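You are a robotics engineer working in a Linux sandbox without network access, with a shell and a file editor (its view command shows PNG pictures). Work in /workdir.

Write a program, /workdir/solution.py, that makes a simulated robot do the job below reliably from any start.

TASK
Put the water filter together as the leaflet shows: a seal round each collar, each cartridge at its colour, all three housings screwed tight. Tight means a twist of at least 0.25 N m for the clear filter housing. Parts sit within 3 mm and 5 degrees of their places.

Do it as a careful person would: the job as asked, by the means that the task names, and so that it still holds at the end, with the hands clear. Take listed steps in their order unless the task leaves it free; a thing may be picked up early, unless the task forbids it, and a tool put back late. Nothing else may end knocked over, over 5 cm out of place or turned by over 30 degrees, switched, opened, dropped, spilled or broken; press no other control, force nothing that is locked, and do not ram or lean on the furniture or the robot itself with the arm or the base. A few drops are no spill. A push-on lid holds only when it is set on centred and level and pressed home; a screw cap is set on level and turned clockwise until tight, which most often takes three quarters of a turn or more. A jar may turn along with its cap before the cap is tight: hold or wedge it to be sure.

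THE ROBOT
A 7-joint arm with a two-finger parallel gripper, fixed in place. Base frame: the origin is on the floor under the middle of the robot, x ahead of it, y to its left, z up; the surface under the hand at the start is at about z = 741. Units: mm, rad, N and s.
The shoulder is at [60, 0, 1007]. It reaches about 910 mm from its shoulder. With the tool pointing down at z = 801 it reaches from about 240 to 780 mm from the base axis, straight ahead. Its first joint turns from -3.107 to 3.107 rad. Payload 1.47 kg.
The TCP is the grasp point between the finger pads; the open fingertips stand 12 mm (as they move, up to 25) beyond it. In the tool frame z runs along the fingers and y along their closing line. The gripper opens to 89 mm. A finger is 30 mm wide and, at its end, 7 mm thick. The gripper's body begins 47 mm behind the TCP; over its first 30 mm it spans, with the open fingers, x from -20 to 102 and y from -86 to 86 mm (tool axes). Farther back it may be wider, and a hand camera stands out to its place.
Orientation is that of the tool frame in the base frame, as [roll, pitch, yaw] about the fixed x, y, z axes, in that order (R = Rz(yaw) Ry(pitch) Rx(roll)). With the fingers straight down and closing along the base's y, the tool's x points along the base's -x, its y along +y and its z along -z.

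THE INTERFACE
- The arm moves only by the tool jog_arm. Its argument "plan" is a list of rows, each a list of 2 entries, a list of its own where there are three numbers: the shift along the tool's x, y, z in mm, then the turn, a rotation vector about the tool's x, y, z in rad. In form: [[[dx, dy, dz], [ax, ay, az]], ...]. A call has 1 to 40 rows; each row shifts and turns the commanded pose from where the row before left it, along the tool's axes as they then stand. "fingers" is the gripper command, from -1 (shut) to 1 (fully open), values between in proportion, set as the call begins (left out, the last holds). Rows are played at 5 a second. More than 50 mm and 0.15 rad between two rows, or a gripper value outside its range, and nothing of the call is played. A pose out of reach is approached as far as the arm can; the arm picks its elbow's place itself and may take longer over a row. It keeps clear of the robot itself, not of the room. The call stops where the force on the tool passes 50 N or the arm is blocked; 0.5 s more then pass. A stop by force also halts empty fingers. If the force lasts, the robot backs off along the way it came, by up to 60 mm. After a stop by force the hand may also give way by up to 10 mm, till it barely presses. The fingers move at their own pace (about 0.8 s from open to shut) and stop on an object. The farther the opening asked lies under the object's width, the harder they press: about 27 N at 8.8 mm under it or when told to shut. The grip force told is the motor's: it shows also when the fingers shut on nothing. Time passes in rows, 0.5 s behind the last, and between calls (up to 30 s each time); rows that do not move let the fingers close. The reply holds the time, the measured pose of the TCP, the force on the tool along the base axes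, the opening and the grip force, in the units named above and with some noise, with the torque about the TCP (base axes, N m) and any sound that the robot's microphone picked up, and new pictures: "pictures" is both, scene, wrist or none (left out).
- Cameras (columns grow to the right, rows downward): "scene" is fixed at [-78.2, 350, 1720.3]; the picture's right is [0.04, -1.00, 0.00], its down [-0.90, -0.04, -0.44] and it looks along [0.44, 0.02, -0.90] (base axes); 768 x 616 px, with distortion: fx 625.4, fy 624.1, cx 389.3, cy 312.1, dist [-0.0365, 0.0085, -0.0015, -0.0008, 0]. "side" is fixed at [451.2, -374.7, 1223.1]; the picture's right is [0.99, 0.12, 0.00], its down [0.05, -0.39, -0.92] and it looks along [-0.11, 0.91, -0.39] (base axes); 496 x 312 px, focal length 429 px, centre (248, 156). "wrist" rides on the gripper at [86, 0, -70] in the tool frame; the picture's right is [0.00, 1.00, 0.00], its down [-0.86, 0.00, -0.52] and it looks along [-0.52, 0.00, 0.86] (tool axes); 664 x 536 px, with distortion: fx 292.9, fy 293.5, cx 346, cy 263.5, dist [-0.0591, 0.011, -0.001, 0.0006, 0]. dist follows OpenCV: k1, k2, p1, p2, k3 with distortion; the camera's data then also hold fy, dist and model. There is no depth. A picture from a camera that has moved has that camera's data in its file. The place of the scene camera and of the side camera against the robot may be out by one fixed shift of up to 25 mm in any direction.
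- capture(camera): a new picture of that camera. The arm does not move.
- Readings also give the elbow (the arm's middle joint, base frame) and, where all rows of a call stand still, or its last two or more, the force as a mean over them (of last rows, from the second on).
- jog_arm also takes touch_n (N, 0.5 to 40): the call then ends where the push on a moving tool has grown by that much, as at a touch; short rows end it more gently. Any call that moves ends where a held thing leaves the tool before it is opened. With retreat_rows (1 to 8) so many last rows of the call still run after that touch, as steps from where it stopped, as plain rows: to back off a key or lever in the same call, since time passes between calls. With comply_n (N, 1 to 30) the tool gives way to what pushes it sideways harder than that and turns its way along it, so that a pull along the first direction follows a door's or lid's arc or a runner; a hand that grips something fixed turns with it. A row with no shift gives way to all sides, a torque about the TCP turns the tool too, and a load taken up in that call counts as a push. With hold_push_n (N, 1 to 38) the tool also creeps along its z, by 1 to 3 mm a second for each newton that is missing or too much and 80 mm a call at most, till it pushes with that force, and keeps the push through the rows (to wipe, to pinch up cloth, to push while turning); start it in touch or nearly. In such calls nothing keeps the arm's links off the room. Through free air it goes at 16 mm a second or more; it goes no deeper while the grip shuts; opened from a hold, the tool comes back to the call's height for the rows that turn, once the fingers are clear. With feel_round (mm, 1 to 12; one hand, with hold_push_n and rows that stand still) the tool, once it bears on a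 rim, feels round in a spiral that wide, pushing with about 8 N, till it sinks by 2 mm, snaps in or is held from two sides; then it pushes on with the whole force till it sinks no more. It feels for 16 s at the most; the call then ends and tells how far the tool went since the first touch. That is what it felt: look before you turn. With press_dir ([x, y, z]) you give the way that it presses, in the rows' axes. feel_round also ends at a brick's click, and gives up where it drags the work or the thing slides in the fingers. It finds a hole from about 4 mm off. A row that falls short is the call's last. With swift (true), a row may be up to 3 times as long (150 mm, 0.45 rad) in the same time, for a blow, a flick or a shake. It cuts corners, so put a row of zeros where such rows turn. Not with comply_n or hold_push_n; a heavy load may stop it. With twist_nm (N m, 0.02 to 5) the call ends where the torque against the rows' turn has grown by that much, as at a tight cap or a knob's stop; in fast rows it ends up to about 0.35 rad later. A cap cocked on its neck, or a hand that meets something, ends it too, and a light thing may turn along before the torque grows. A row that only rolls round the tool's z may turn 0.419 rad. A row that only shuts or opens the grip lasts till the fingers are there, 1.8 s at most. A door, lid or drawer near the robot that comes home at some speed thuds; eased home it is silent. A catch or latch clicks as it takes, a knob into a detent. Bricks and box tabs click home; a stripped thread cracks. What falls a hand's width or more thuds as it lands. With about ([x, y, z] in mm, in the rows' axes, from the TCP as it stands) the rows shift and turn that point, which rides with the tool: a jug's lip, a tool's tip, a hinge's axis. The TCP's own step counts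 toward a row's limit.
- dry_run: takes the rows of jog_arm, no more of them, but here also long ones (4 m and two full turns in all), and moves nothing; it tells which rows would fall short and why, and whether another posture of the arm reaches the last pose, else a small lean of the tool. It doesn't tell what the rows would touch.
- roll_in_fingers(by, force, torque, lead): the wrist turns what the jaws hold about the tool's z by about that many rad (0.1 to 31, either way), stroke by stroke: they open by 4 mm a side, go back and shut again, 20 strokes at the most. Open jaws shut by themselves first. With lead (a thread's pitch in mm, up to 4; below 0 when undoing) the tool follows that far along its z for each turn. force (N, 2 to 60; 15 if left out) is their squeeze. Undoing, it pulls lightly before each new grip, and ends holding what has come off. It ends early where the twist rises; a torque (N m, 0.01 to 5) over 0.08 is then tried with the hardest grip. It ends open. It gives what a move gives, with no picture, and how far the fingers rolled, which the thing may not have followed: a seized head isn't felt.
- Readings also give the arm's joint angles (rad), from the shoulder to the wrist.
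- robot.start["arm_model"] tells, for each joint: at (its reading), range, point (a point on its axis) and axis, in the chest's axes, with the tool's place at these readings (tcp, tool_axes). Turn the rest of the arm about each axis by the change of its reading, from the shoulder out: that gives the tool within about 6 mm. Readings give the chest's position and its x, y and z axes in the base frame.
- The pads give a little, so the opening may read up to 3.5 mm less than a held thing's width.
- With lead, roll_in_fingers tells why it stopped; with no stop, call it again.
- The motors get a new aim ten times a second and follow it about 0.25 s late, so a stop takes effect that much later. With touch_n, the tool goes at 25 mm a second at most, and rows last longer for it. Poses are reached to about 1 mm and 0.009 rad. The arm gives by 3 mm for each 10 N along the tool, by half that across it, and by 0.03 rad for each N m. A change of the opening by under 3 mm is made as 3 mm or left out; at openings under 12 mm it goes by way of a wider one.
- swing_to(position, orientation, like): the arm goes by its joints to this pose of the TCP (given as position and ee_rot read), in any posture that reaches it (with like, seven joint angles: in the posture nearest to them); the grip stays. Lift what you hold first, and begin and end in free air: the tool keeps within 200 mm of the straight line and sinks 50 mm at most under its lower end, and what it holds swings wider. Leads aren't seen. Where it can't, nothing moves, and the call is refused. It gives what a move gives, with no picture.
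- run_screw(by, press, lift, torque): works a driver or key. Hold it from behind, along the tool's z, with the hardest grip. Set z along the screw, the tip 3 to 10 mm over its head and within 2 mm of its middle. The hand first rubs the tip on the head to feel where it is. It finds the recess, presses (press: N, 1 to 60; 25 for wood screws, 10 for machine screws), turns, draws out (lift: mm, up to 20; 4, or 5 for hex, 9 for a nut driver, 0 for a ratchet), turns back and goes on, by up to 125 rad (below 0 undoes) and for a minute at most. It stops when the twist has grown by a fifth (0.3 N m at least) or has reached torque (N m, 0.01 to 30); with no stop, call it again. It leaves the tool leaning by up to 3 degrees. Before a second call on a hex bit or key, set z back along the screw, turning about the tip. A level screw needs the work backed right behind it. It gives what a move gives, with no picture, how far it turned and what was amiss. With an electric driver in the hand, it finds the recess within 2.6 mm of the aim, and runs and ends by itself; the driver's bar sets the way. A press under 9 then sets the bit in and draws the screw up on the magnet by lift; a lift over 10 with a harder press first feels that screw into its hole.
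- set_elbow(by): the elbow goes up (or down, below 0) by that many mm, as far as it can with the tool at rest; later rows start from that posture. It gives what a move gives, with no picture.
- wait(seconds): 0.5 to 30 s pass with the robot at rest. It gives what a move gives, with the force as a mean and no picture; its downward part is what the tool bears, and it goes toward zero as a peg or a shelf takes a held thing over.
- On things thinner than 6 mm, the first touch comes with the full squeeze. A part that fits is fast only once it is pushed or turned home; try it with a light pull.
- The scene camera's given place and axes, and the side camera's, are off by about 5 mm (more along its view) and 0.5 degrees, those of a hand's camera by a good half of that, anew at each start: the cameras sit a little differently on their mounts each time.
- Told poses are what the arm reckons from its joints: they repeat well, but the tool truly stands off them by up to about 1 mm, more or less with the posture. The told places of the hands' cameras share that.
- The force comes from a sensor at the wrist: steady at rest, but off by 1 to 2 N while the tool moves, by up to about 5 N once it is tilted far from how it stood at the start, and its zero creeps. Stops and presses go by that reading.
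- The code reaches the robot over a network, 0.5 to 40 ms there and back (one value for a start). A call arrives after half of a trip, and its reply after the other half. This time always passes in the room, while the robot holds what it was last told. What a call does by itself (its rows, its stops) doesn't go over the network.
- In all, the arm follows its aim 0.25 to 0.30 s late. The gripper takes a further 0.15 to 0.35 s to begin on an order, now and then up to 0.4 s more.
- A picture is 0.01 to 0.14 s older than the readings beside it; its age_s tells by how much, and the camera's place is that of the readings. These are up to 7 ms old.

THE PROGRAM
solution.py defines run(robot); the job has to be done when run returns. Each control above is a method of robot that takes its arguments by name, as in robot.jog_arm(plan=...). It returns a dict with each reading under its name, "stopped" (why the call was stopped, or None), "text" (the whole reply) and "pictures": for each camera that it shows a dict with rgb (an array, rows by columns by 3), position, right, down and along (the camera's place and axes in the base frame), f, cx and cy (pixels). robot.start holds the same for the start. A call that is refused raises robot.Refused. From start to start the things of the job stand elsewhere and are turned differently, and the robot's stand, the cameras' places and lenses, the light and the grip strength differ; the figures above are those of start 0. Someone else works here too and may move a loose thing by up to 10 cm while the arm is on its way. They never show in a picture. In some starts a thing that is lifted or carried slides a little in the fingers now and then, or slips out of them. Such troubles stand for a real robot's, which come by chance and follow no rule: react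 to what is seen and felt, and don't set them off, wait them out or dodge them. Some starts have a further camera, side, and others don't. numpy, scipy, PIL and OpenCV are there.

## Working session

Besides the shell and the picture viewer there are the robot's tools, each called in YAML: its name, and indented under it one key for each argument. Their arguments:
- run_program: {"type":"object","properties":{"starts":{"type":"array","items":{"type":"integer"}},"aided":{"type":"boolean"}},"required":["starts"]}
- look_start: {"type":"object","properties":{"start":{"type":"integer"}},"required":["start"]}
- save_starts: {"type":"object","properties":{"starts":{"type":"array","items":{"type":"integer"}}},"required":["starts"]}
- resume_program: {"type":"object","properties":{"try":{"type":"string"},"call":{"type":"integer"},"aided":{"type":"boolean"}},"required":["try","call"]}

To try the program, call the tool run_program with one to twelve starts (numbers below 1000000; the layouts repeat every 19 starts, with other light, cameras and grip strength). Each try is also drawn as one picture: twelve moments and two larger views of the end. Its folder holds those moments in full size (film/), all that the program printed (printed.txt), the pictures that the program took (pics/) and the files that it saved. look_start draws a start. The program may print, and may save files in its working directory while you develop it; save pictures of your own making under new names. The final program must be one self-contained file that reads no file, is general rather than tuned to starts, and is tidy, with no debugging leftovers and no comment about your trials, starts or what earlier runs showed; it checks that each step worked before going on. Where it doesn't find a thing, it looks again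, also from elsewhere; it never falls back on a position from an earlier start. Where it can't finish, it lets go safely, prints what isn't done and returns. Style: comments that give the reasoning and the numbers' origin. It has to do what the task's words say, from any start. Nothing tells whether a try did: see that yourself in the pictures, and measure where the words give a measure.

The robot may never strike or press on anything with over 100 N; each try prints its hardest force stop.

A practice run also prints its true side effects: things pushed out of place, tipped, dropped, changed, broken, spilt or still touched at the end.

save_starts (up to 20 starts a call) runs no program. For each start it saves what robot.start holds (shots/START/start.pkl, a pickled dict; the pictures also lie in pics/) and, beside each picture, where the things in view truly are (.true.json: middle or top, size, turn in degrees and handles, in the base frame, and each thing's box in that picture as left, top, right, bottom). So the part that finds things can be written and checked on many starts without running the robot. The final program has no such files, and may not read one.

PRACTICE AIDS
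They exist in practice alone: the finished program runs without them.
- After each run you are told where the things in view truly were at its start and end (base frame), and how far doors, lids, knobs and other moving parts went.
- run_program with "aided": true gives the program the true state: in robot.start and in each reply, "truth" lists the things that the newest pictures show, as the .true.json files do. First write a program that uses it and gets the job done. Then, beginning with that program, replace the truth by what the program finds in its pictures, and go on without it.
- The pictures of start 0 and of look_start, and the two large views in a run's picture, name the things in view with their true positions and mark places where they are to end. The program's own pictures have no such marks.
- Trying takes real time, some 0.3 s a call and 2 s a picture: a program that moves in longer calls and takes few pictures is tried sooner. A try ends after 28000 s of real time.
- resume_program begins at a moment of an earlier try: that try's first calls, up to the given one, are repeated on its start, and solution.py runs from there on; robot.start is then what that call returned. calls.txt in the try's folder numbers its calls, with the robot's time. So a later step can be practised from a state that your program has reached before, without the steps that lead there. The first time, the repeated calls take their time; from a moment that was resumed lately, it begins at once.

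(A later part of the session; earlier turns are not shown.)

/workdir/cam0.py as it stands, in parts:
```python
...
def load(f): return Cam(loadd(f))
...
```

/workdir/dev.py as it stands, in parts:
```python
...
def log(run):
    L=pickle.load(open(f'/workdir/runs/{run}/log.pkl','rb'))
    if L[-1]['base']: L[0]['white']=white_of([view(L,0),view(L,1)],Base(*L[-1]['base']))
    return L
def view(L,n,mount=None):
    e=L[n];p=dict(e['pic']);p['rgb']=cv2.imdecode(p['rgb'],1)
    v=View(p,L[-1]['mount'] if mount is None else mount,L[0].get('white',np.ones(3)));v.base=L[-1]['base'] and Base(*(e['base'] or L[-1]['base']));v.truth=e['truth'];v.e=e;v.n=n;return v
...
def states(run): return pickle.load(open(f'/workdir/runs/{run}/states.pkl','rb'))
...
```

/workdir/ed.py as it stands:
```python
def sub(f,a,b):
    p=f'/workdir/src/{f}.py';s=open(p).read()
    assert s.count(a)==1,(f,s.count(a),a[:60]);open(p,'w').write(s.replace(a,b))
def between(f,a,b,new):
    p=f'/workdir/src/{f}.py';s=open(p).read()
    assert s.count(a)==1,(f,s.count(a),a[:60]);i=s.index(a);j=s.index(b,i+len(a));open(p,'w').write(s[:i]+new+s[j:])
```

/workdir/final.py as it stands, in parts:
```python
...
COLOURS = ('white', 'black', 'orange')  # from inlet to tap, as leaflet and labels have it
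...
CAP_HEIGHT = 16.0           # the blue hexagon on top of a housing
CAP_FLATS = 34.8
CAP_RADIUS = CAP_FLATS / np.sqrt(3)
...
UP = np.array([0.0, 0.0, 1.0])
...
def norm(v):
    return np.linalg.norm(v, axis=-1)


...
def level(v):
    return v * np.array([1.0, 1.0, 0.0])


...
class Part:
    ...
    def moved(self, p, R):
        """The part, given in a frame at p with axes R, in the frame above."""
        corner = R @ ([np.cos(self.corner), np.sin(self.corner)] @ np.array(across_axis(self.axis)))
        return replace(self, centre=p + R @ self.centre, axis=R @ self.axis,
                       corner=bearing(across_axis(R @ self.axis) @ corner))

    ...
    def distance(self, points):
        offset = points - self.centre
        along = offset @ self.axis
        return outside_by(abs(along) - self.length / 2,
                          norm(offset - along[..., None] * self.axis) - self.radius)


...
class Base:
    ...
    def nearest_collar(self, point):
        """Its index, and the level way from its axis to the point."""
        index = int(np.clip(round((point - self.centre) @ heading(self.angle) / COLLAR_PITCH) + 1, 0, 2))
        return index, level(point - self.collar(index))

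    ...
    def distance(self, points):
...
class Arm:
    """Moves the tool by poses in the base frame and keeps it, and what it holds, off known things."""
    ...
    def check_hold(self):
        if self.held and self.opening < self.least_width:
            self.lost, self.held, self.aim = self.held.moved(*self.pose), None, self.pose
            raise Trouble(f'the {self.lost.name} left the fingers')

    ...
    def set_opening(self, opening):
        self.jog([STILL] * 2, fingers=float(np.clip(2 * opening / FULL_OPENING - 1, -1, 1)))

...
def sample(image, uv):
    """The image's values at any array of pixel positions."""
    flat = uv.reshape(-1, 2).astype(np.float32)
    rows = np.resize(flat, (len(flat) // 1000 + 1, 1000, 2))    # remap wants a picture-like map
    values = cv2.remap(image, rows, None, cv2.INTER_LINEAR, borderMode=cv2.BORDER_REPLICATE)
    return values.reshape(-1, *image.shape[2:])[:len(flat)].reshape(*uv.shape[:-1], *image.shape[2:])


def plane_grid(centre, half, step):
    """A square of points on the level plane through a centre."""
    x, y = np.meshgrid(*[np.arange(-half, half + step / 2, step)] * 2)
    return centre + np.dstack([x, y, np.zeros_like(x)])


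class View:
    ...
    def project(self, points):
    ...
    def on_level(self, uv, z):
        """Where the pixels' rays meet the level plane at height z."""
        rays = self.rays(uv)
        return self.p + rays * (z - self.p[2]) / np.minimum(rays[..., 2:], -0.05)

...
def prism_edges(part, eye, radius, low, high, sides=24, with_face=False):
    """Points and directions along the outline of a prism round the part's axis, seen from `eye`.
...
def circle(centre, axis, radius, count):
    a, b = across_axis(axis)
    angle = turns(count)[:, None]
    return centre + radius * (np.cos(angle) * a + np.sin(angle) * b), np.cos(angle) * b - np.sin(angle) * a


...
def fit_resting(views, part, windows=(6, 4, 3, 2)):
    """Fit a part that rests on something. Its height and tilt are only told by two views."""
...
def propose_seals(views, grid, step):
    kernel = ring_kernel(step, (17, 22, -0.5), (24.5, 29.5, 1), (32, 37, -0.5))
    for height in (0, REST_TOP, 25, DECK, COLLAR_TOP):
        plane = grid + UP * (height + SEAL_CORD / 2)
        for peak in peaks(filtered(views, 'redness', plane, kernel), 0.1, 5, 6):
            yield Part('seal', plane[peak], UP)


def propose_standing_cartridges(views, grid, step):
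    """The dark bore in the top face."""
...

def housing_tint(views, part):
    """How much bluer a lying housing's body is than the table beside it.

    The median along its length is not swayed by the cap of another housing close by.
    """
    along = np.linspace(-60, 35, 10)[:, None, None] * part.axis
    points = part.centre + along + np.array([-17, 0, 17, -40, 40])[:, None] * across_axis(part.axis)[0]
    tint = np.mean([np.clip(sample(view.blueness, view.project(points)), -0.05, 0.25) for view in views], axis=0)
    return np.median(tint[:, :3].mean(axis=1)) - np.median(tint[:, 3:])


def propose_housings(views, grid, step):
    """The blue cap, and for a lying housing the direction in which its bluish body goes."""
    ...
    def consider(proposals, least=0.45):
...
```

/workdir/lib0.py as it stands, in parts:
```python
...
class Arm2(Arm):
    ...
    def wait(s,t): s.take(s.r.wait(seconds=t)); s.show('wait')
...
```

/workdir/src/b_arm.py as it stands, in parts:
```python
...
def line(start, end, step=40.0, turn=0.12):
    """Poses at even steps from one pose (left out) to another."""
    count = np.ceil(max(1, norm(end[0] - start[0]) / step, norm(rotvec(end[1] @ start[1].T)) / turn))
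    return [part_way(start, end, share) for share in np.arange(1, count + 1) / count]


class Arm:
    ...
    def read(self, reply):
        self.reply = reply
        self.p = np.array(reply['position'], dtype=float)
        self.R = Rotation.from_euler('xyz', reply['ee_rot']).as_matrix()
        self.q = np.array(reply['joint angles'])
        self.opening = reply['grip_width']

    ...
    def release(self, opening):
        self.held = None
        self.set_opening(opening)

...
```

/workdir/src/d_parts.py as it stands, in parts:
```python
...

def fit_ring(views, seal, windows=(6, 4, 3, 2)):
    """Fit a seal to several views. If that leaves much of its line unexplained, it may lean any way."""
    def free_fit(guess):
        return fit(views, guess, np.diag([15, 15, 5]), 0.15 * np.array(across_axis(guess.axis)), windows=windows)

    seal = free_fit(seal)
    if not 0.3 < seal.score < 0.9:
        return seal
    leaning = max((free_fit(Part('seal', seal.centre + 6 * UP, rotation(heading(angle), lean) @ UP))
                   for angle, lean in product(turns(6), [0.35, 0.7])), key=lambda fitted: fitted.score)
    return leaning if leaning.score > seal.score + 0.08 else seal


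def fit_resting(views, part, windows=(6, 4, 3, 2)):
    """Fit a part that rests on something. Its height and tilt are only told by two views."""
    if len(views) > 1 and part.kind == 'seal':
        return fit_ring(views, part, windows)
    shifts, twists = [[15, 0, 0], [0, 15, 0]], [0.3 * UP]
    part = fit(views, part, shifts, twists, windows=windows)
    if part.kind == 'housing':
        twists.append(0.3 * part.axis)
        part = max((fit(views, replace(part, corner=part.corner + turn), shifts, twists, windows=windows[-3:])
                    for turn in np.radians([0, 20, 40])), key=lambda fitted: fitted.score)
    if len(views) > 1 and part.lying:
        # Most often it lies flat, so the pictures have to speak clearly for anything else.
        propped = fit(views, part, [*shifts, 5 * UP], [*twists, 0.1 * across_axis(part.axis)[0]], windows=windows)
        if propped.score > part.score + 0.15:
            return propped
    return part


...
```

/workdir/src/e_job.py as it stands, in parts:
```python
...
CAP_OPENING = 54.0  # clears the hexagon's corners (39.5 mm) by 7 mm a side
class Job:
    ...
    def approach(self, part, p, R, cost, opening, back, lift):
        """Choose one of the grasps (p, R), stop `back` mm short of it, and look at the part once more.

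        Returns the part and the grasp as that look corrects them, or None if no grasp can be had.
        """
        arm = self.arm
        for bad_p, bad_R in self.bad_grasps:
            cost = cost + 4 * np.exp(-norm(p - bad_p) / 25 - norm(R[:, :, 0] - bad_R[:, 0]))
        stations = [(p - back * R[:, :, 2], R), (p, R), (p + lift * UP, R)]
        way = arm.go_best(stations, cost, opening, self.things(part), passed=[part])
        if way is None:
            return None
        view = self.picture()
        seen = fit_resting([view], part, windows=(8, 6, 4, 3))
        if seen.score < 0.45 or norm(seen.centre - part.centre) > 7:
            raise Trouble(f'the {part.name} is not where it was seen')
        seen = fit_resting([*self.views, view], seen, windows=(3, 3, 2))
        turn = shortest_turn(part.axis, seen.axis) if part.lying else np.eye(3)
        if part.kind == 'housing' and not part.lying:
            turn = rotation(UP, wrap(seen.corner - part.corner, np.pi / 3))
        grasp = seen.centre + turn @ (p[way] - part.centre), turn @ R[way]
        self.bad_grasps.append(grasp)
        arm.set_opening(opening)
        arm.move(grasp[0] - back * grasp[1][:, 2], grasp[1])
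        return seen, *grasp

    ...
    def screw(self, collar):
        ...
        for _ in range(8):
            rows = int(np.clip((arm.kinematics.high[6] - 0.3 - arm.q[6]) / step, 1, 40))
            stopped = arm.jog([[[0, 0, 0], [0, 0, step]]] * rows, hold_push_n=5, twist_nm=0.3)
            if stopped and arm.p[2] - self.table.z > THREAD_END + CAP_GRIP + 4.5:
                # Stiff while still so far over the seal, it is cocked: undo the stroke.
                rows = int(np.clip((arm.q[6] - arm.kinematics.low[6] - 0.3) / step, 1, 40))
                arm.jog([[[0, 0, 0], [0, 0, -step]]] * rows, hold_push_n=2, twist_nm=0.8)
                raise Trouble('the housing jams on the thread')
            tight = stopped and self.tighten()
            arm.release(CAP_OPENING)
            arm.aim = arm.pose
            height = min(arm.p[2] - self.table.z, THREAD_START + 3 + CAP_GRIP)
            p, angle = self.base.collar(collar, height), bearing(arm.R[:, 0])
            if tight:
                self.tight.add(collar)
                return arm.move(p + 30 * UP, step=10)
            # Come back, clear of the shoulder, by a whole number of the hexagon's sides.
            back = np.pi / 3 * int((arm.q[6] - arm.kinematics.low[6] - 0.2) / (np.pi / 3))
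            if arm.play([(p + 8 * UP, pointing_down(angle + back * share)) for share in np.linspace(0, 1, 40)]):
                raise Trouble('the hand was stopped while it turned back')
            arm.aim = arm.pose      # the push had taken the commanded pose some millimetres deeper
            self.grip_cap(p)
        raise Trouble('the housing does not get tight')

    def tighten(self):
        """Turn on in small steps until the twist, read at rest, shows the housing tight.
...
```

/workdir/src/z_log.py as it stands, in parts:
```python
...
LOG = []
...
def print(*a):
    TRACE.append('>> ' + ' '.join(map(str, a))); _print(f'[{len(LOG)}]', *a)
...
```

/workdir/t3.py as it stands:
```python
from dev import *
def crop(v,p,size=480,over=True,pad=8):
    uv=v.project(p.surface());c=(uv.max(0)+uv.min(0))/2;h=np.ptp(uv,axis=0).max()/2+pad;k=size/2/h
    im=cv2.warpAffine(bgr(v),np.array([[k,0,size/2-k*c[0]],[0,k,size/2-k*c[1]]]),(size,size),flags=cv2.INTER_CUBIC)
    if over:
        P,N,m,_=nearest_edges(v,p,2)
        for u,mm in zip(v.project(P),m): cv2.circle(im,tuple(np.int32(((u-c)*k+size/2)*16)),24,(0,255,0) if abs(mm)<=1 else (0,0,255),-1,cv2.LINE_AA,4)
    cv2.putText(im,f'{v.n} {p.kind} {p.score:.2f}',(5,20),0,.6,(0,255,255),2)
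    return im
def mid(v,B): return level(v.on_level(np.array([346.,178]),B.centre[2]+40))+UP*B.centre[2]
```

View /workdir/v/a.png

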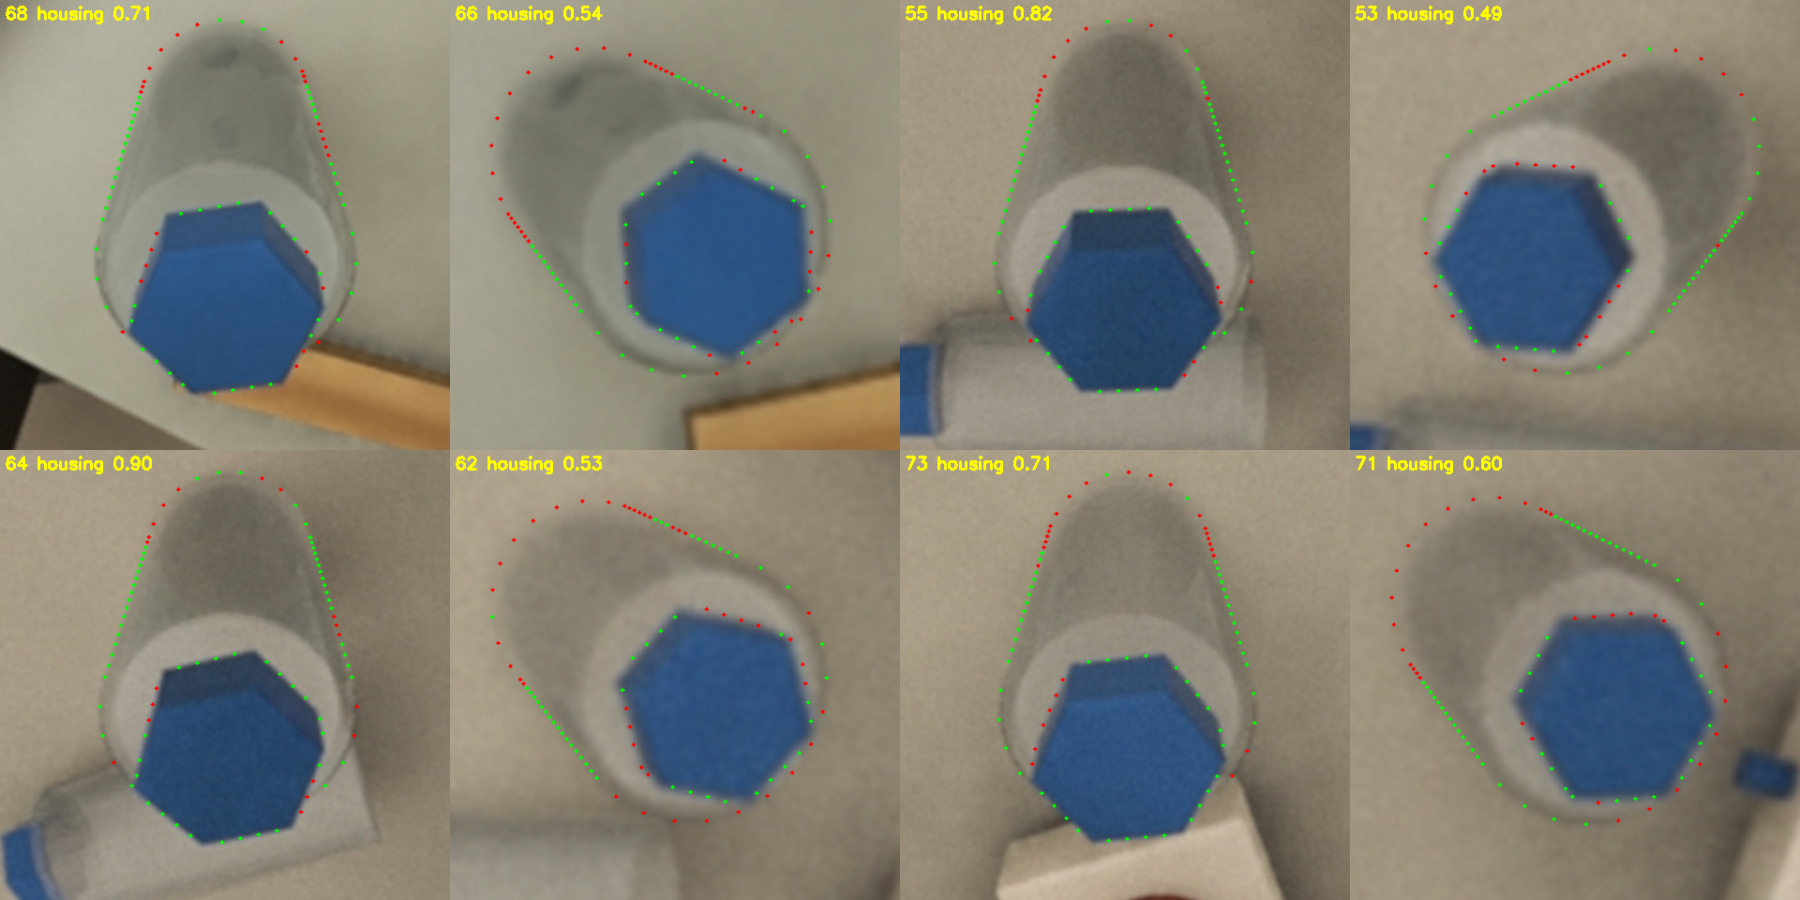

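```bash
cd /workdir && cat > e6.py <<'EOF'
from ed import *
sub('e_job','''        seen = fit_resting([*self.views, view], seen, windows=(3, 3, 2))
''','''        # All three pictures tell its place best, the close one alone how a hexagon is turned.
        seen = replace(fit_resting([*self.views, view], seen, windows=(3, 3, 2)), corner=seen.corner)
''')
EOF
python3 e6.py; cat > t22.py <<'EOF'
# score distribution of true and false proposals
from t3 import *
from multiprocessing import Pool
def kind(t): return 'seal' if 'ring' in t['name'] else 'housing' if 'housing' in t['name'] else 'cart' if 'cartridge' in t['name'] else None
def one(run):
    L=log(run);out=[];n=0
    while n<len(L)-1:
        if 'look_at' in L[n]['by'] and 'look_at' in L[n+1]['by']:
            vs=[view(L,n),view(L,n+1)];B=vs[0].base
            m=level(sum(v.on_level(v.middle+[0,-v.focal[1]*np.tan(np.radians(16.2))],B.centre[2]+40) for v in vs)/2)+UP*B.centre[2]
            tr=[t for v in vs for t in v.truth if kind(t)];g=plane_grid(m,400,2.5)
            for p in [*propose_housings(vs,g,2.5),*propose_standing_cartridges(vs,g,2.5)]:
                p=fit_resting(vs,p);k='housing' if p.kind=='housing' else 'cart'
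                d=min([norm(t['centre']-p.centre) for t in tr if kind(t)==k],default=999)
                if norm(B.nearest_collar(p.centre)[1])>12: out.append((run,n,k,bool(p.lying),d,p.score,norm(level(p.centre-m))))
            n+=2
        elif L[n]['by'][0]=='approach':
            v=view(L,n);e=L[n];tip=e['pose'][0]+70*e['pose'][1][:,2]
            p=min([Part(**p) for p in e['loose']],key=lambda p:p.distance(tip));s=fit_resting([v],p,windows=(8,6,4,3))
            d=min([norm(t['centre']-p.centre) for t in v.truth if kind(t)],default=999)
            out.append((run,n,'near '+(p.kind if p.kind not in COLOURS else 'cart'),bool(p.lying),d,s.score,0));n+=1
        else: n+=1
    return out
if __name__=='__main__':
    cv2.setNumThreads(1)
    A=sum(Pool(2).map(one,sorted(os.path.basename(d) for d in glob.glob('runs/03[34]_*'))),[]);pickle.dump(A,open('v/scores.pkl','wb'))
    for key in sorted({a[2:4] for a in A}):
        T=sorted(a[5] for a in A if a[2:4]==key and a[4]<7 and a[6]<120);F=sorted((round(float(a[5]),2),int(a[4])) for a in A if a[2:4]==key and a[4]>20)
        print(key,len(T),np.array(T[:8]),'false',len(F),F[-8:])
EOF
time python3 t22.py
```

```text
('cart', False) 88 [0.6  0.61 0.68 0.72 0.75 0.76 0.77 0.8 ] false 443 [(0.38, 157), (0.38, 199), (0.4, 161), (0.42, 22), (0.42, 30), (0.42, 45), (0.43, 21), (0.45, 20)]
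('housing', False) 42 [0.42 0.44 0.44 0.47 0.48 0.51 0.53 0.53] false 69 [(0.45, 50), (0.46, 51), (0.5, 54), (0.51, 49), (0.53, 50), (0.54, 47), (0.54, 47), (0.57, 45)]
('housing', True) 101 [0.47 0.47 0.49 0.51 0.52 0.53 0.53 0.57] false 272 [(0.45, 187), (0.47, 86), (0.47, 321), (0.48, 168), (0.49, 186), (0.49, 773), (0.5, 86), (0.5, 254)]
('near cart', False) 38 [0.83 0.84 0.86 0.88 0.88 0.89 0.89 0.89] false 0 []
('near cart', True) 1 [0.83] false 0 []
('near housing', False) 37 [0.61 0.65 0.69 0.7  0.71 0.71 0.73 0.73] false 0 []
('near housing', True) 41 [0.58 0.72 0.79 0.79 0.8  0.8  0.8  0.81] false 3 [(0.05, 75), (0.09, 75), (0.16, 56)]
('near seal', False) 36 [0.83 0.85 0.98 0.98 1.   1.   1.   1.  ] false 0 []
real	2m35.256s
user	4m43.300s
sys	0m0.441s
```

```bash
cd /workdir && cat > e6.py <<'EOF'
from ed import *
sub('d_parts','''def housing_tint''','''def cap_support(views, part):
    """The share of the outline of a housing's cap that has blue inside it and none outside."""
    middle, shares = part.top - part.axis * CAP_HEIGHT / 2, []
    for view in views:
        rim = prism_edges(part, view.p, CAP_RADIUS, part.length / 2 - CAP_HEIGHT, part.length / 2, sides=6)[0]
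        inner, outer = (sample(view.blueness, view.project(middle + scale * (rim - middle))) for scale in (0.7, 1.3))
        shares.append(np.mean(inner - outer > 0.2))
    return min(shares)


def housing_tint''')
EOF
python3 e6.py; sed -e 's/,\*propose_standing_cartridges(vs,g,2.5)//; s/norm(level(p.centre-m))))/norm(level(p.centre-m)),cap_support(vs,p),housing_tint(vs,p)))/; s/if norm(B.nearest_collar(p.centre)\[1\])>12/if B.distance(p.surface()).min()>-6/; s/elif L\[n\]\[.by.\]\[0\]==.approach.:/elif 0:/' t22.py > t23.py; python3 t23.py; python3 - <<'EOF'
import pickle,cv2,numpy as np
A=pickle.load(open('/workdir/v/scores.pkl','rb'));im=np.full((520,1040,3),255,np.uint8);r=np.random.default_rng(0)
for k in (0,520):
    for x in np.arange(0,1.01,.1): cv2.line(im,(k+10+int(x*500),10),(k+10+int(x*500),510),(220,)*3);cv2.line(im,(k+10,10+int(x*500)),(k+510,10+int(x*500)),(220,)*3)
for a in A:
    c=(0,160,0) if a[4]<7 and a[6]<150 else (255,160,0) if a[4]<7 else (0,0,255) if a[4]>20 else (0,200,255)
    cv2.circle(im,(int(10+520*a[3]+500*a[5]),int(510-500*a[7]+r.normal()*3)),3,c,-1)
cv2.imwrite('/workdir/v/a.png',im)
EOF
```

```text
('housing', False) 42 [0.42 0.44 0.44 0.47 0.48 0.51 0.53 0.53] false 21 [(0.11, 271), (0.11, 283), (0.11, 289), (0.12, 308), (0.13, 306), (0.13, 313), (0.14, 306), (0.15, 290)]
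('housing', True) 101 [0.47 0.47 0.49 0.51 0.52 0.53 0.53 0.57] false 137 [(0.39, 592), (0.42, 283), (0.43, 121), (0.44, 250), (0.44, 273), (0.47, 321), (0.49, 773), (0.5, 254)]
```

View /workdir/v/a.png

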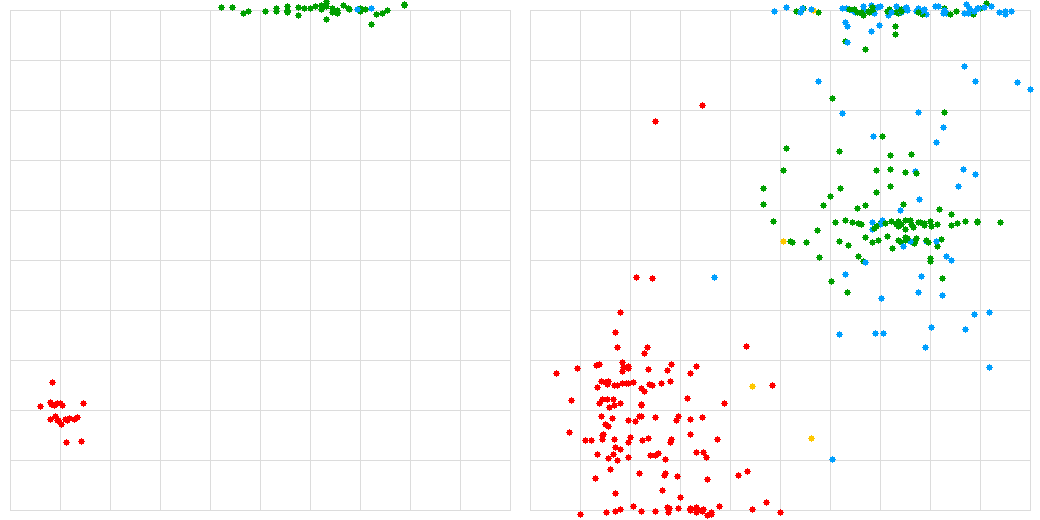

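```bash
cd /workdir && cat > e6.py <<'EOF'
from ed import *
s=open('src/d_parts.py').read()
i=s.index('def cap_support');j=s.index('def housing_tint');f=s[i:j];s=s[:i]+s[j:];s=s.replace('def fit_ring(',f+'def fit_ring(');open('src/d_parts.py','w').write(s)
sub('d_parts','''        if propped.score > part.score + 0.15:
            return propped
    return part
''','''        part = propped if propped.score > part.score + 0.15 else part
    if part.kind == 'housing':      # in some light, half the outline of its clear body does not show
        part.score = 0.75 * part.score + 0.25 * cap_support(views, part)
    return part
''')
sub('e_job','''            tight = stopped and self.tighten()
            arm.release(CAP_OPENING)
''','''            tight = stopped and self.tighten()
            on_corners = arm.opening > CAP_FLATS + 3.5
            arm.release(CAP_OPENING)
''')
sub('e_job','''            # Come back, clear of the shoulder, by a whole number of the hexagon's sides.
            back = np.pi / 3 * int((arm.q[6] - arm.kinematics.low[6] - 0.2) / (np.pi / 3))
''','''            # Come back, clear of the shoulder, to another pair of the hexagon's flats.
            room = arm.q[6] - arm.kinematics.low[6] - 0.2
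            back = room - (room + on_corners * np.pi / 6) % (np.pi / 3)
''')
EOF
python3 e6.py; tail -28 src/z_log.py; cat mkres.py build.sh; python3 -c "
from dev import *
for r in ['033_start9','034_start17']: print([(i,s[0],s[1]) for i,s in enumerate(states(r))])"
```

```text
        if o['__c'] == 'Job' and x.clutter:
            x.__dict__.setdefault('tried', [])
            x.clutter.grid = plane_grid(x.c0, Clutter.HALF, Clutter.STEP); x.clutter.update([], [])
        return x
    if isinstance(o, list): return [thaw(v) for v in o]
    return o
STATES = []
JOB = []
_ji = Job.__init__
def _jinit(self, robot): _ji(self, robot); JOB.append(self)
Job.__init__ = _jinit
def snap(why):
    if JOB and len(STATES) < 60:
        j = JOB[-1]
        if j.clutter: j.c0 = (j.clutter.grid[0, 0] + j.clutter.grid[-1, -1]) / 2
        STATES.append((why, j.arm.reply['time'], zlib.compress(pickle.dumps(freeze(j))))); TRACE.append(f'STATE {len(STATES) - 1}')
_cp = Job.attempt
def _complete(self, *a): snap(a[:2]); return _cp(self, *a)
Job.attempt = _complete
def work(j, until, n=9):
    while n and until in j.open_steps(): j.attempt(*j.open_steps()[0]); n -= 1
_run = run
def run(robot):
    t = time.process_time()
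    try: _run(robot)
    except Exception: print(traceback.format_exc()[-400:])
    pickle.dump(LOG, open('log.pkl', 'wb')); pickle.dump(STATES, open('states.pkl', 'wb')); open('trace.txt', 'w').write('\n'.join(TRACE))
    print('twists', TQ)
import sys,pickle,base64,os
os.system('bash /workdir/build.sh')
run,st,code=sys.argv[1:4]
if st.startswith('p'):
    e=pickle.load(open(f'runs/{run}/log.pkl','rb'))[int(st[1:])];e={k:e[k] for k in ('mount','base','leaflet','loose','fitted')}
    init=f'''e = pickle.loads(base64.b64decode({base64.b64encode(pickle.dumps(e))!r}))
    j = Job(robot); j.mount = e['mount']; j.base = Base(*e['base']); j.table = Table(j.base.centre[2]); j.leaflet = Leaflet(**e['leaflet'])
    j.clutter = Clutter(j.base.centre); j.loose = [Part(**p) for p in e['loose']]; j.fitted = {{k: j.base.seated(*k) for k in e['fitted']}}
    j.on_table = [p.centre for p in j.loose]'''
else:
    s=pickle.load(open(f'runs/{run}/states.pkl','rb'))[int(st)];print(s[:2]);os.system(f'grep " {s[1]} s" runs/{run}/calls.txt')
    init=f'''j = thaw(pickle.loads(zlib.decompress(base64.b64decode({base64.b64encode(s[2])!r}))))
    j.robot = j.arm.robot = robot; j.arm.read(robot.start if 'position' in robot.start else robot.wait(seconds=0.5)); JOB.append(j)'''
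open('solution.py','a').write(f'''
import base64
def _run(robot):
    {init}
    arm = j.arm
'''+''.join('    '+l+'\n' for l in code.split('\n')))
cd /workdir; cat src/[a-e]_*.py > final.py; if [ "$1" = final ]; then cp final.py solution.py; else cat final.py src/z_log.py > solution.py; fi; python3 -c "import solution"; python3 -m pyflakes final.py 2>/dev/null; true
[(0, (0, 'seal'), 69.5), (1, (1, 'seal'), 112.9), (2, (2, 'seal'), 158.7), (3, (0, 'white'), 210.5), (4, (1, 'black'), 257.3), (5, (2, 'orange'), 302.6), (6, (0, 'housing'), 342.4), (7, (1, 'housing'), 504.2), (8, (2, 'housing'), 675.7)]
[(0, ('the spigots of the filter base are not to be seen',), 11.2), (1, (0, 'seal'), 64.5), (2, (1, 'seal'), 107.7), (3, (2, 'seal'), 149.2), (4, (0, 'white'), 193.7), (5, (1, 'black'), 233.3), (6, (2, 'orange'), 277.6), (7, (0, 'housing'), 318.2), (8, (1, 'housing'), 446.5), (9, (2, 'housing'), 643.9)]
```

```bash
cd /workdir && cat > src/z_drop.py <<'EOF'


# ======== development overlay: let go of the load at a random point of a carry ========
_play = Arm.play
DROPS = {'left': 4, 'rng': None, 'p': {'seal': 0.2, 'housing': 0.35}, 'last': -99}
def _play2(self, poses, **o):
    D = DROPS
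    if D['rng'] is None: D['rng'] = np.random.default_rng(int(abs(sum(self.robot.start['pictures']['scene']['position'])) * 10) + SEED)
    if (self.held and sys._getframe(1).f_code.co_name == 'travel' and len(poses) > 5 and D['left'] and len(LOG) > D['last'] + 12
            and D['rng'].random() < D['p'].get(self.held.kind, 0.45)):
        D['left'] -= 1; D['last'] = len(LOG)
        k = int(D['rng'].integers(2, len(poses))); _play(self, poses[:k]); h = self.held.moved(*self.pose)
        self.set_opening(self.opening + 8); self.robot.wait(seconds=1.5); self.set_opening(0)
        T = self.robot.capture(camera='scene').get('truth') or []
        T = sorted([t for t in T if h.kind in t['name'] and 'rest' not in t['name']], key=lambda t: norm(level(t['centre'] - h.centre)))
        print('DROP', h.kind, h.centre, 'tilt %.0f' % np.degrees(h.tilt), '->', [(t['centre'], t['tilt']) for t in T[:1]])
        self.check_hold()
        return _play(self, poses[k:], **o)
    return _play(self, poses, **o)
Arm.play = _play2
EOF
cat > build.sh <<'EOF'
cd /workdir; cat src/[a-e]_*.py > final.py
if [ "$1" = final ]; then cp final.py solution.py; else cat final.py src/z_log.py > solution.py; fi
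if [ "$1" = drop ]; then echo "SEED = ${2:-0}" >> solution.py; cat src/z_drop.py >> solution.py; fi
python3 -c "import solution"; python3 -m pyflakes final.py 2>/dev/null; true
EOF
bash build.sh drop; python3 t16.py 034_start17 032_start7 | cut -c1-500
```

```text
034_start17 26 parts, 1.1s: 
032_start7 30 parts, 1.4s: 9 false seal [573. 409. 765.] tilt 22 d615 s0.48 r407; 82 MISS housing [597. -13. 763.] tilt 90; 85 MISS housing [597. -13. 763.] tilt 90
```

```bash
cd /workdir && python3 -c "
from ed import *
sub('d_parts','consider(propose_seals(views, grid, step))','consider(propose_seals(views, grid, step), least=0.55)')" && bash build.sh drop && echo built
```

```text
built
```

run_program:
  starts: [19,21,23,25,28,33]
  aided: true

```text
start 19: the program ran to its end; ended at 644 s after 380 calls; force stops 0; side effects: none; picture: runs/035_start19/film.png
truly, at the start (base frame, mm): water filter base middle [307.0, 471.0, 802.0], turned 132.0 degrees; red seal ring middle [216.0, 355.0, 753.0], turned -49.0 degrees; white filter cartridge middle [521.0, 290.0, 794.0], turned 131.0 degrees; red seal ring middle [272.0, 291.0, 753.0], turned -49.0 degrees; black filter cartridge middle [426.0, 170.0, 794.0], turned 50.0 degrees; red seal ring middle [329.0, 227.0, 753.0], turned -49.0 degrees; orange filter cartridge middle [612.0, 319.0, 794.0], turned 16.0 degrees; clear filter housing middle [52.0, 481.0, 768.0], turned -75.0 degrees; clear filter housing middle [93.0, 644.0, 768.0], turned -5.0 degrees; clear filter housing middle [156.0, 718.0, 809.0], turned -64.0 degrees; clear sweets lid middle [-61.0, 779.0, 780.0], turned -45.0 degrees; seal rest middle [272.0, 291.0, 745.0], turned -49.0 degrees
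truly, at the end (base frame, mm): water filter base middle [307.0, 471.0, 802.0], turned 132.0 degrees; red seal ring middle [322.0, 455.0, 779.0], turned 156.0 degrees; white filter cartridge middle [379.0, 392.0, 832.0], turned -11.0 degrees; red seal ring middle [379.0, 391.0, 779.0], turned -59.0 degrees; black filter cartridge middle [322.0, 455.0, 832.0], turned -67.0 degrees; red seal ring middle [265.0, 518.0, 779.0], turned -55.0 degrees; orange filter cartridge middle [397.0, 511.0, 758.0], turned 42.0 degrees; clear filter housing middle [52.0, 481.0, 768.0], turned -75.0 degrees; clear filter housing middle [93.0, 644.0, 768.0], turned -5.0 degrees; clear filter housing middle [156.0, 718.0, 809.0], turned -64.0 degrees; seal rest middle [272.0, 291.0, 745.0], turned -48.0 degrees
[38] DROP white [521.6 288.9 884.5] tilt 0 -> [([576.0, 174.0, 758.0], 90)]
[38] Collar 1, white cartridge: the white cartridge left the fingers.
[40] inspect: none 0 white
[57] DROP black [317.1 446.9 927.7] tilt 0 -> [([262.0, 372.0, 784.0], 105)]
[57] Collar 2, black cartridge: the black cartridge left the fingers.
[59] inspect: none 1 black
[71] DROP orange [280.9 509.2 976.2] tilt 0 -> [([397.0, 511.0, 758.0], 90)]
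[71] Collar 3, orange cartridge: the orange cartridge left the fingers.
[73] inspect: none 2 orange
[77] Collar 3, orange cartridge: the orange cartridge is out of reach.
[79] inspect: none 2 orange
[81] Collar 3, orange cartridge: the orange cartridge is out of reach.
[83] inspect: none 2 orange
[85] Collar 3, orange cartridge: the orange cartridge is out of reach.
[87] inspect: none 2 orange
[89] Collar 3, orange cartridge: the orange cartridge is out of reach.
[91] inspect: none 2 orange
[93] Collar 3, orange cartridge: the orange cartridge is out of reach.
[95] inspect: none 2 orange
[97] Collar 3, orange cartridge: the orange cartridge is out of reach.
[99] inspect: none 2 orange
[101] Collar 3, orange cartridge: the orange cartridge is out of reach.
[103] inspect: none 2 orange
[105] Collar 3, orange cartridge: the orange cartridge is out of reach.
[107] inspect: none 2 orange
[107] Not done: orange cartridge on collar 3, housing on collar 1, housing on collar 2, housing on collar 3.
[107] twists []

start 21: the program ran to its end; ended at 1367 s after 794 calls; force stops 0; side effects: wf housing0 on the floor; picture: runs/035_start21/film.png
truly, at the start (base frame, mm): water filter base middle [442.0, 483.0, 799.0], turned -40.0 degrees; red seal ring middle [234.0, 420.0, 750.0], turned -27.0 degrees; white filter cartridge middle [589.0, 307.0, 791.0], turned 50.0 degrees; red seal ring middle [309.0, 381.0, 750.0], turned -27.0 degrees; black filter cartridge middle [474.0, 294.0, 791.0], turned 34.0 degrees; red seal ring middle [385.0, 342.0, 750.0], turned -27.0 degrees; orange filter cartridge middle [739.0, 463.0, 791.0], turned 119.0 degrees; clear filter housing middle [85.0, 588.0, 765.0], turned 150.0 degrees; clear filter housing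 middle [193.0, 603.0, 765.0], turned -88.0 degrees; clear filter housing middle [218.0, 786.0, 765.0], turned 28.0 degrees
truly, at the end (base frame, mm): water filter base middle [442.0, 483.0, 799.0], turned -40.0 degrees; red seal ring middle [489.0, 442.0, 776.0], turned -57.0 degrees; white filter cartridge middle [360.0, 552.0, 829.0], turned 110.0 degrees; red seal ring middle [360.0, 552.0, 776.0], turned 103.0 degrees; black filter cartridge middle [424.0, 497.0, 829.0], turned 44.0 degrees; red seal ring middle [425.0, 497.0, 776.0], turned 123.0 degrees; orange filter cartridge middle [490.0, 443.0, 829.0], turned -161.0 degrees; clear filter housing middle [-171.0, 304.0, 25.0], turned 180.0 degrees; clear filter housing middle [359.0, 552.0, 848.0], turned 71.0 degrees; clear filter housing middle [424.0, 497.0, 848.0], turned -26.0 degrees; seal rest middle [309.0, 381.0, 742.0], turned -27.0 degrees
[38] DROP white [589.4 306.6 922.9] tilt 0 -> [([509.0, 254.0, 756.0], 90)]
[38] Collar 1, white cartridge: the white cartridge left the fingers.
[40] inspect: none 0 white
[67] DROP housing [130.3 408.9 975.3] tilt 0 -> [([193.0, 603.0, 765.0], 90)]
[67] Collar 1, housing: the housing left the fingers.
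[69] inspect: none 0 housing
[83] Collar 2, housing: the housing is not where it was seen.
[85] inspect: none 1 housing
[110] Collar 3, housing: no loose housing is to be seen.
[112] inspect: none 2 housing
[128] Collar 3, housing: no loose housing is to be seen.
[130] inspect: none 2 housing
[146] Collar 3, housing: no loose housing is to be seen.
[148] inspect: none 2 housing
[164] Collar 3, housing: no loose housing is to be seen.
[166] inspect: none 2 housing
[182] Collar 3, housing: no loose housing is to be seen.
[184] inspect: none 2 housing
[200] Collar 3, housing: no loose housing is to be seen.
[202] inspect: none 2 housing
[218] Collar 3, housing: no loose housing is to be seen.
[220] inspect: none 2 housing
[236] Collar 3, housing: no loose housing is to be seen.
[238] inspect: none 2 housing
[254] Collar 3, housing: no loose housing is to be seen.
[256] inspect: none 2 housing
[256] Not done: housing on collar 3.
[256] twists [0.43, 0.5]

start 23: the program ran to its end; ended at 655 s after 300 calls; force stops 0; side effects: wf black on the floor; picture: runs/035_start23/film.png
truly, at the start (base frame, mm): water filter base middle [392.0, 469.0, 800.0], turned -43.0 degrees; red seal ring middle [206.0, 352.0, 751.0], turned -27.0 degrees; white filter cartridge middle [548.0, 245.0, 792.0], turned -15.0 degrees; red seal ring middle [281.0, 313.0, 751.0], turned -27.0 degrees; black filter cartridge middle [465.0, 197.0, 792.0], turned -38.0 degrees; red seal ring middle [357.0, 273.0, 751.0], turned -27.0 degrees; orange filter cartridge middle [632.0, 310.0, 792.0], turned -164.0 degrees; clear filter housing middle [52.0, 462.0, 766.0], turned -56.0 degrees; clear filter housing middle [119.0, 541.0, 766.0], turned -39.0 degrees;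 clear filter housing middle [176.0, 631.0, 766.0], turned 135.0 degrees; seal rest middle [281.0, 313.0, 743.0], turned -27.0 degrees; clear sweets lid middle [-27.0, 702.0, 778.0], turned -34.0 degrees
truly, at the end (base frame, mm): water filter base middle [392.0, 469.0, 800.0], turned -43.0 degrees; red seal ring middle [315.0, 544.0, 777.0], turned -77.0 degrees; white filter cartridge middle [315.0, 544.0, 830.0], turned -180.0 degrees; red seal ring middle [437.0, 426.0, 777.0], turned 98.0 degrees; black filter cartridge middle [-159.0, -779.0, 52.0], turned -34.0 degrees; red seal ring middle [376.0, 485.0, 777.0], turned 122.0 degrees; orange filter cartridge middle [632.0, 310.0, 792.0], turned -164.0 degrees; clear filter housing middle [52.0, 462.0, 766.0], turned -56.0 degrees; clear filter housing middle [119.0, 541.0, 766.0], turned -39.0 degrees; clear filter housing middle [176.0, 631.0, 766.0], turned 135.0 degrees; clear sweets lid middle [-27.0, 702.0, 778.0], turned -34.0 degrees
[26] DROP seal [276.7 319.7 807.6] tilt 0 -> [([282.0, 320.0, 751.0], 0)]
[26] Collar 2, seal: the seal left the fingers.
[28] inspect: none 1 seal
[43] DROP white [360.1 483.  923.9] tilt 1 -> [([265.0, 383.0, 756.0], 90)]
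[43] Collar 1, white cartridge: the white cartridge left the fingers.
[45] inspect: none 0 white
[54] hand white seen [ 0.   0.  -4.3] tilt 0 true (array([ 0.5,  0.6, -3.1]), 0)
[59] DROP black [465.3 196.4 902.6] tilt 0 -> [([-159.0, -779.0, 52.0], 180)]
[59] Collar 2, black cartridge: the black cartridge left the fingers.
[61] inspect: none 1 black
[79] Collar 2, black cartridge: no loose black cartridge is to be seen.
[81] inspect: none 1 black
[85] Collar 2, black cartridge: no loose black cartridge is to be seen.
[85] Collar 2, black cartridge: no loose black cartridge is to be seen.
[85] Collar 2, black cartridge: no loose black cartridge is to be seen.
[85] Collar 2, black cartridge: no loose black cartridge is to be seen.
[85] Collar 2, black cartridge: no loose black cartridge is to be seen.
[85] Collar 2, black cartridge: no loose black cartridge is to be seen.
[85] Collar 2, black cartridge: no loose black cartridge is to be seen.
[85] Not done: black cartridge on collar 2, orange cartridge on collar 3, housing on collar 1, housing on collar 2, housing on collar 3.
[85] twists []

start 25: the program ran to its end; ended at 959 s after 481 calls; force stops 0; side effects: none; picture: runs/035_start25/film.png
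truly, at the start (base frame, mm): water filter base middle [563.0, 410.0, 800.0], turned 147.0 degrees; red seal ring middle [354.0, 352.0, 751.0], turned -34.0 degrees; white filter cartridge middle [557.0, 151.0, 792.0], turned -42.0 degrees; red seal ring middle [424.0, 304.0, 751.0], turned -34.0 degrees; black filter cartridge middle [648.0, 51.0, 792.0], turned -15.0 degrees; red seal ring middle [494.0, 256.0, 751.0], turned -34.0 degrees; orange filter cartridge middle [747.0, 216.0, 792.0], turned 96.0 degrees; clear filter housing middle [252.0, 409.0, 766.0], turned -122.0 degrees; clear filter housing middle [291.0, 548.0, 766.0], turned -20.0 degrees; clear filter housing middle [387.0, 681.0, 766.0], turned 30.0 degrees; clear sweets lid middle [132.0, 698.0, 778.0], turned -41.0 degrees; seal rest middle [424.0, 304.0, 743.0], turned -34.0 degrees
truly, at the end (base frame, mm): water filter base middle [563.0, 410.0, 800.0], turned 147.0 degrees; red seal ring middle [511.0, 445.0, 777.0], turned 126.0 degrees; white filter cartridge middle [653.0, 351.0, 830.0], turned -172.0 degrees; red seal ring middle [581.0, 398.0, 777.0], turned -93.0 degrees; black filter cartridge middle [582.0, 399.0, 830.0], turned 176.0 degrees; red seal ring middle [652.0, 351.0, 777.0], turned -55.0 degrees; orange filter cartridge middle [511.0, 444.0, 830.0], turned 106.0 degrees; clear filter housing middle [652.0, 352.0, 849.0], turned 148.0 degrees; clear filter housing middle [581.0, 398.0, 849.0], turned -88.0 degrees; clear filter housing middle [510.0, 445.0, 849.0], turned 92.0 degrees; seal rest middle [424.0, 304.0, 743.0], turned -34.0 degrees
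[42] DROP black [646.9  52.4 860.5] tilt 0 -> [([644.0, 54.0, 792.0], 0)]
[42] Collar 2, black cartridge: the black cartridge left the fingers.
[44] inspect: none 1 black
[68] DROP housing [284.9 535.7 858.5] tilt 72 -> [([264.0, 441.0, 766.0], 90)]
[68] Collar 2, housing: the housing left the fingers.
[70] inspect: none 1 housing
[82] DROP housing [369.2 646.2 904.4] tilt 89 -> [([289.0, 626.0, 766.0], 90)]
[82] Collar 3, housing: the housing left the fingers.
[84] inspect: none 2 housing
[93] The filter is put together and tight.
[93] twists [0.48, 0.62, 0.48]

start 28: the program ran to its end; ended at 1043 s after 537 calls; force stops 0; side effects: none; picture: runs/035_start28/film.png
truly, at the start (base frame, mm): water filter base middle [530.0, 240.0, 801.0], turned -54.0 degrees; red seal ring middle [280.0, 168.0, 752.0], turned -54.0 degrees; white filter cartridge middle [710.0, 75.0, 793.0], turned 118.0 degrees; red seal ring middle [331.0, 100.0, 752.0], turned -54.0 degrees; black filter cartridge middle [489.0, 30.0, 793.0], turned -142.0 degrees; red seal ring middle [381.0, 31.0, 752.0], turned -54.0 degrees; orange filter cartridge middle [677.0, -27.0, 793.0], turned 152.0 degrees; clear filter housing middle [187.0, 305.0, 767.0], turned -161.0 degrees; clear filter housing middle [299.0, 450.0, 767.0], turned 66.0 degrees; clear filter housing middle [404.0, 573.0, 767.0], turned 139.0 degrees; seal rest middle [331.0, 100.0, 744.0], turned -54.0 degrees
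truly, at the end (base frame, mm): water filter base middle [530.0, 240.0, 801.0], turned -54.0 degrees; red seal ring middle [466.0, 327.0, 778.0], turned -70.0 degrees; white filter cartridge middle [467.0, 327.0, 831.0], turned 167.0 degrees; red seal ring middle [516.0, 258.0, 778.0], turned -91.0 degrees; black filter cartridge middle [517.0, 258.0, 831.0], turned -115.0 degrees; red seal ring middle [567.0, 189.0, 778.0], turned 87.0 degrees; orange filter cartridge middle [567.0, 191.0, 831.0], turned -137.0 degrees; clear filter housing middle [466.0, 327.0, 849.0], turned -20.0 degrees; clear filter housing middle [517.0, 258.0, 849.0], turned -50.0 degrees; clear filter housing middle [567.0, 190.0, 849.0], turned 13.0 degrees; seal rest middle [331.0, 100.0, 744.0], turned -54.0 degrees; water filter leaflet middle [675.0, 347.0, 871.0], turned -58.0 degrees
[38] DROP white [528.7 260.8 976.3] tilt 3 -> [([604.0, 222.0, 795.0], 91)]
[38] Collar 1, white cartridge: the white cartridge left the fingers.
[40] inspect: none 0 white
[52] DROP black [508.7 189.9 925. ] tilt 1 -> [([509.0, 191.0, 831.0], 0)]
[52] Collar 2, black cartridge: the black cartridge left the fingers.
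[54] inspect: none 1 black
[72] DROP housing [ 582.7   12.3 1002.9] tilt 0 -> [([582.0, 13.0, 807.0], 0)]
[72] Collar 1, housing: the housing left the fingers.
[94] DROP housing [381.2 455.2 895.8] tilt 0 -> [([382.0, 455.0, 807.0], 0)]
[94] Collar 3, housing: the housing left the fingers.
[96] inspect: none 2 housing
[102] The filter is put together and tight.
[102] twists [0.58, 0.57, 0.45]

start 33: the program ran to its end; ended at 959 s after 551 calls; force stops 0; side effects: none; picture: runs/035_start33/film.png
truly, at the start (base frame, mm): water filter base middle [449.0, 299.0, 797.0], turned -44.0 degrees; red seal ring middle [325.0, 250.0, 748.0], turned -64.0 degrees; white filter cartridge middle [664.0, 31.0, 789.0], turned 108.0 degrees; red seal ring middle [362.0, 174.0, 748.0], turned -64.0 degrees; black filter cartridge middle [537.0, 64.0, 789.0], turned -91.0 degrees; red seal ring middle [399.0, 97.0, 748.0], turned -64.0 degrees; orange filter cartridge middle [615.0, 131.0, 789.0], turned -53.0 degrees; clear filter housing middle [160.0, 384.0, 763.0], turned 129.0 degrees; clear filter housing middle [263.0, 459.0, 763.0], turned 32.0 degrees; clear filter housing middle [356.0, 594.0, 763.0], turned 62.0 degrees; seal rest middle [362.0, 174.0, 740.0], turned -64.0 degrees; clear sweets lid middle [85.0, 631.0, 775.0], turned -45.0 degrees
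truly, at the end (base frame, mm): water filter base middle [449.0, 299.0, 797.0], turned -43.0 degrees; red seal ring middle [371.0, 373.0, 774.0], turned 126.0 degrees; white filter cartridge middle [371.0, 373.0, 827.0], turned 6.0 degrees; red seal ring middle [433.0, 315.0, 774.0], turned -92.0 degrees; black filter cartridge middle [433.0, 315.0, 827.0], turned -54.0 degrees; red seal ring middle [494.0, 256.0, 774.0], turned -53.0 degrees; orange filter cartridge middle [495.0, 256.0, 827.0], turned 7.0 degrees; clear filter housing middle [371.0, 373.0, 845.0], turned -73.0 degrees; clear filter housing middle [510.0, 355.0, 762.0], turned -132.0 degrees; clear filter housing middle [432.0, 314.0, 845.0], turned 79.0 degrees; seal rest middle [362.0, 174.0, 740.0], turned -64.0 degrees; water filter leaflet middle [646.0, 430.0, 866.0], turned -40.0 degrees
[36] DROP white [531.4 185.3 971.9] tilt 3 -> [([530.0, 186.0, 827.0], 0)]
[36] Collar 1, white cartridge: the white cartridge left the fingers.
[38] inspect: none 0 white
[48] hand black seen [  0.    0.  -18.7] tilt 0 true (array([  0.5,  -0.1, -18.1]), 0)
[71] DROP housing [ 380.1  362.3 1023.1] tilt 0 -> [([371.0, 373.0, 845.0], 0)]
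[71] Collar 2, housing: the housing left the fingers.
[73] inspect: none 1 housing
[77] Collar 2, housing: the housing is out of reach.
[79] inspect: none 1 housing
[81] Collar 2, housing: the housing is out of reach.
[83] inspect: none 1 housing
[89] DROP housing [241.6 446.  850. ] tilt 50 -> [([322.0, 474.0, 763.0], 90)]
[89] Collar 2, housing: the housing left the fingers.
[91] inspect: none 1 housing
[102] Collar 3, housing: the housing is out of reach.
[104] inspect: none 2 housing
[106] Collar 3, housing: the housing is out of reach.
[108] inspect: none 2 housing
[110] Collar 3, housing: the housing is out of reach.
[112] inspect: none 2 housing
[114] Collar 3, housing: the housing is out of reach.
[116] inspect: none 2 housing
[118] Collar 3, housing: the housing is out of reach.
[120] inspect: none 2 housing
[122] Collar 3, housing: the housing is out of reach.
[124] inspect: none 2 housing
[126] Collar 3, housing: the housing is out of reach.
[128] inspect: none 2 housing
[130] Collar 3, housing: the housing is out of reach.
[132] inspect: none 2 housing
[134] Collar 3, housing: the housing is out of reach.
[136] inspect: none 2 housing
[136] Not done: housing on collar 3.
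[136] twists [0.44, 0.54]
```

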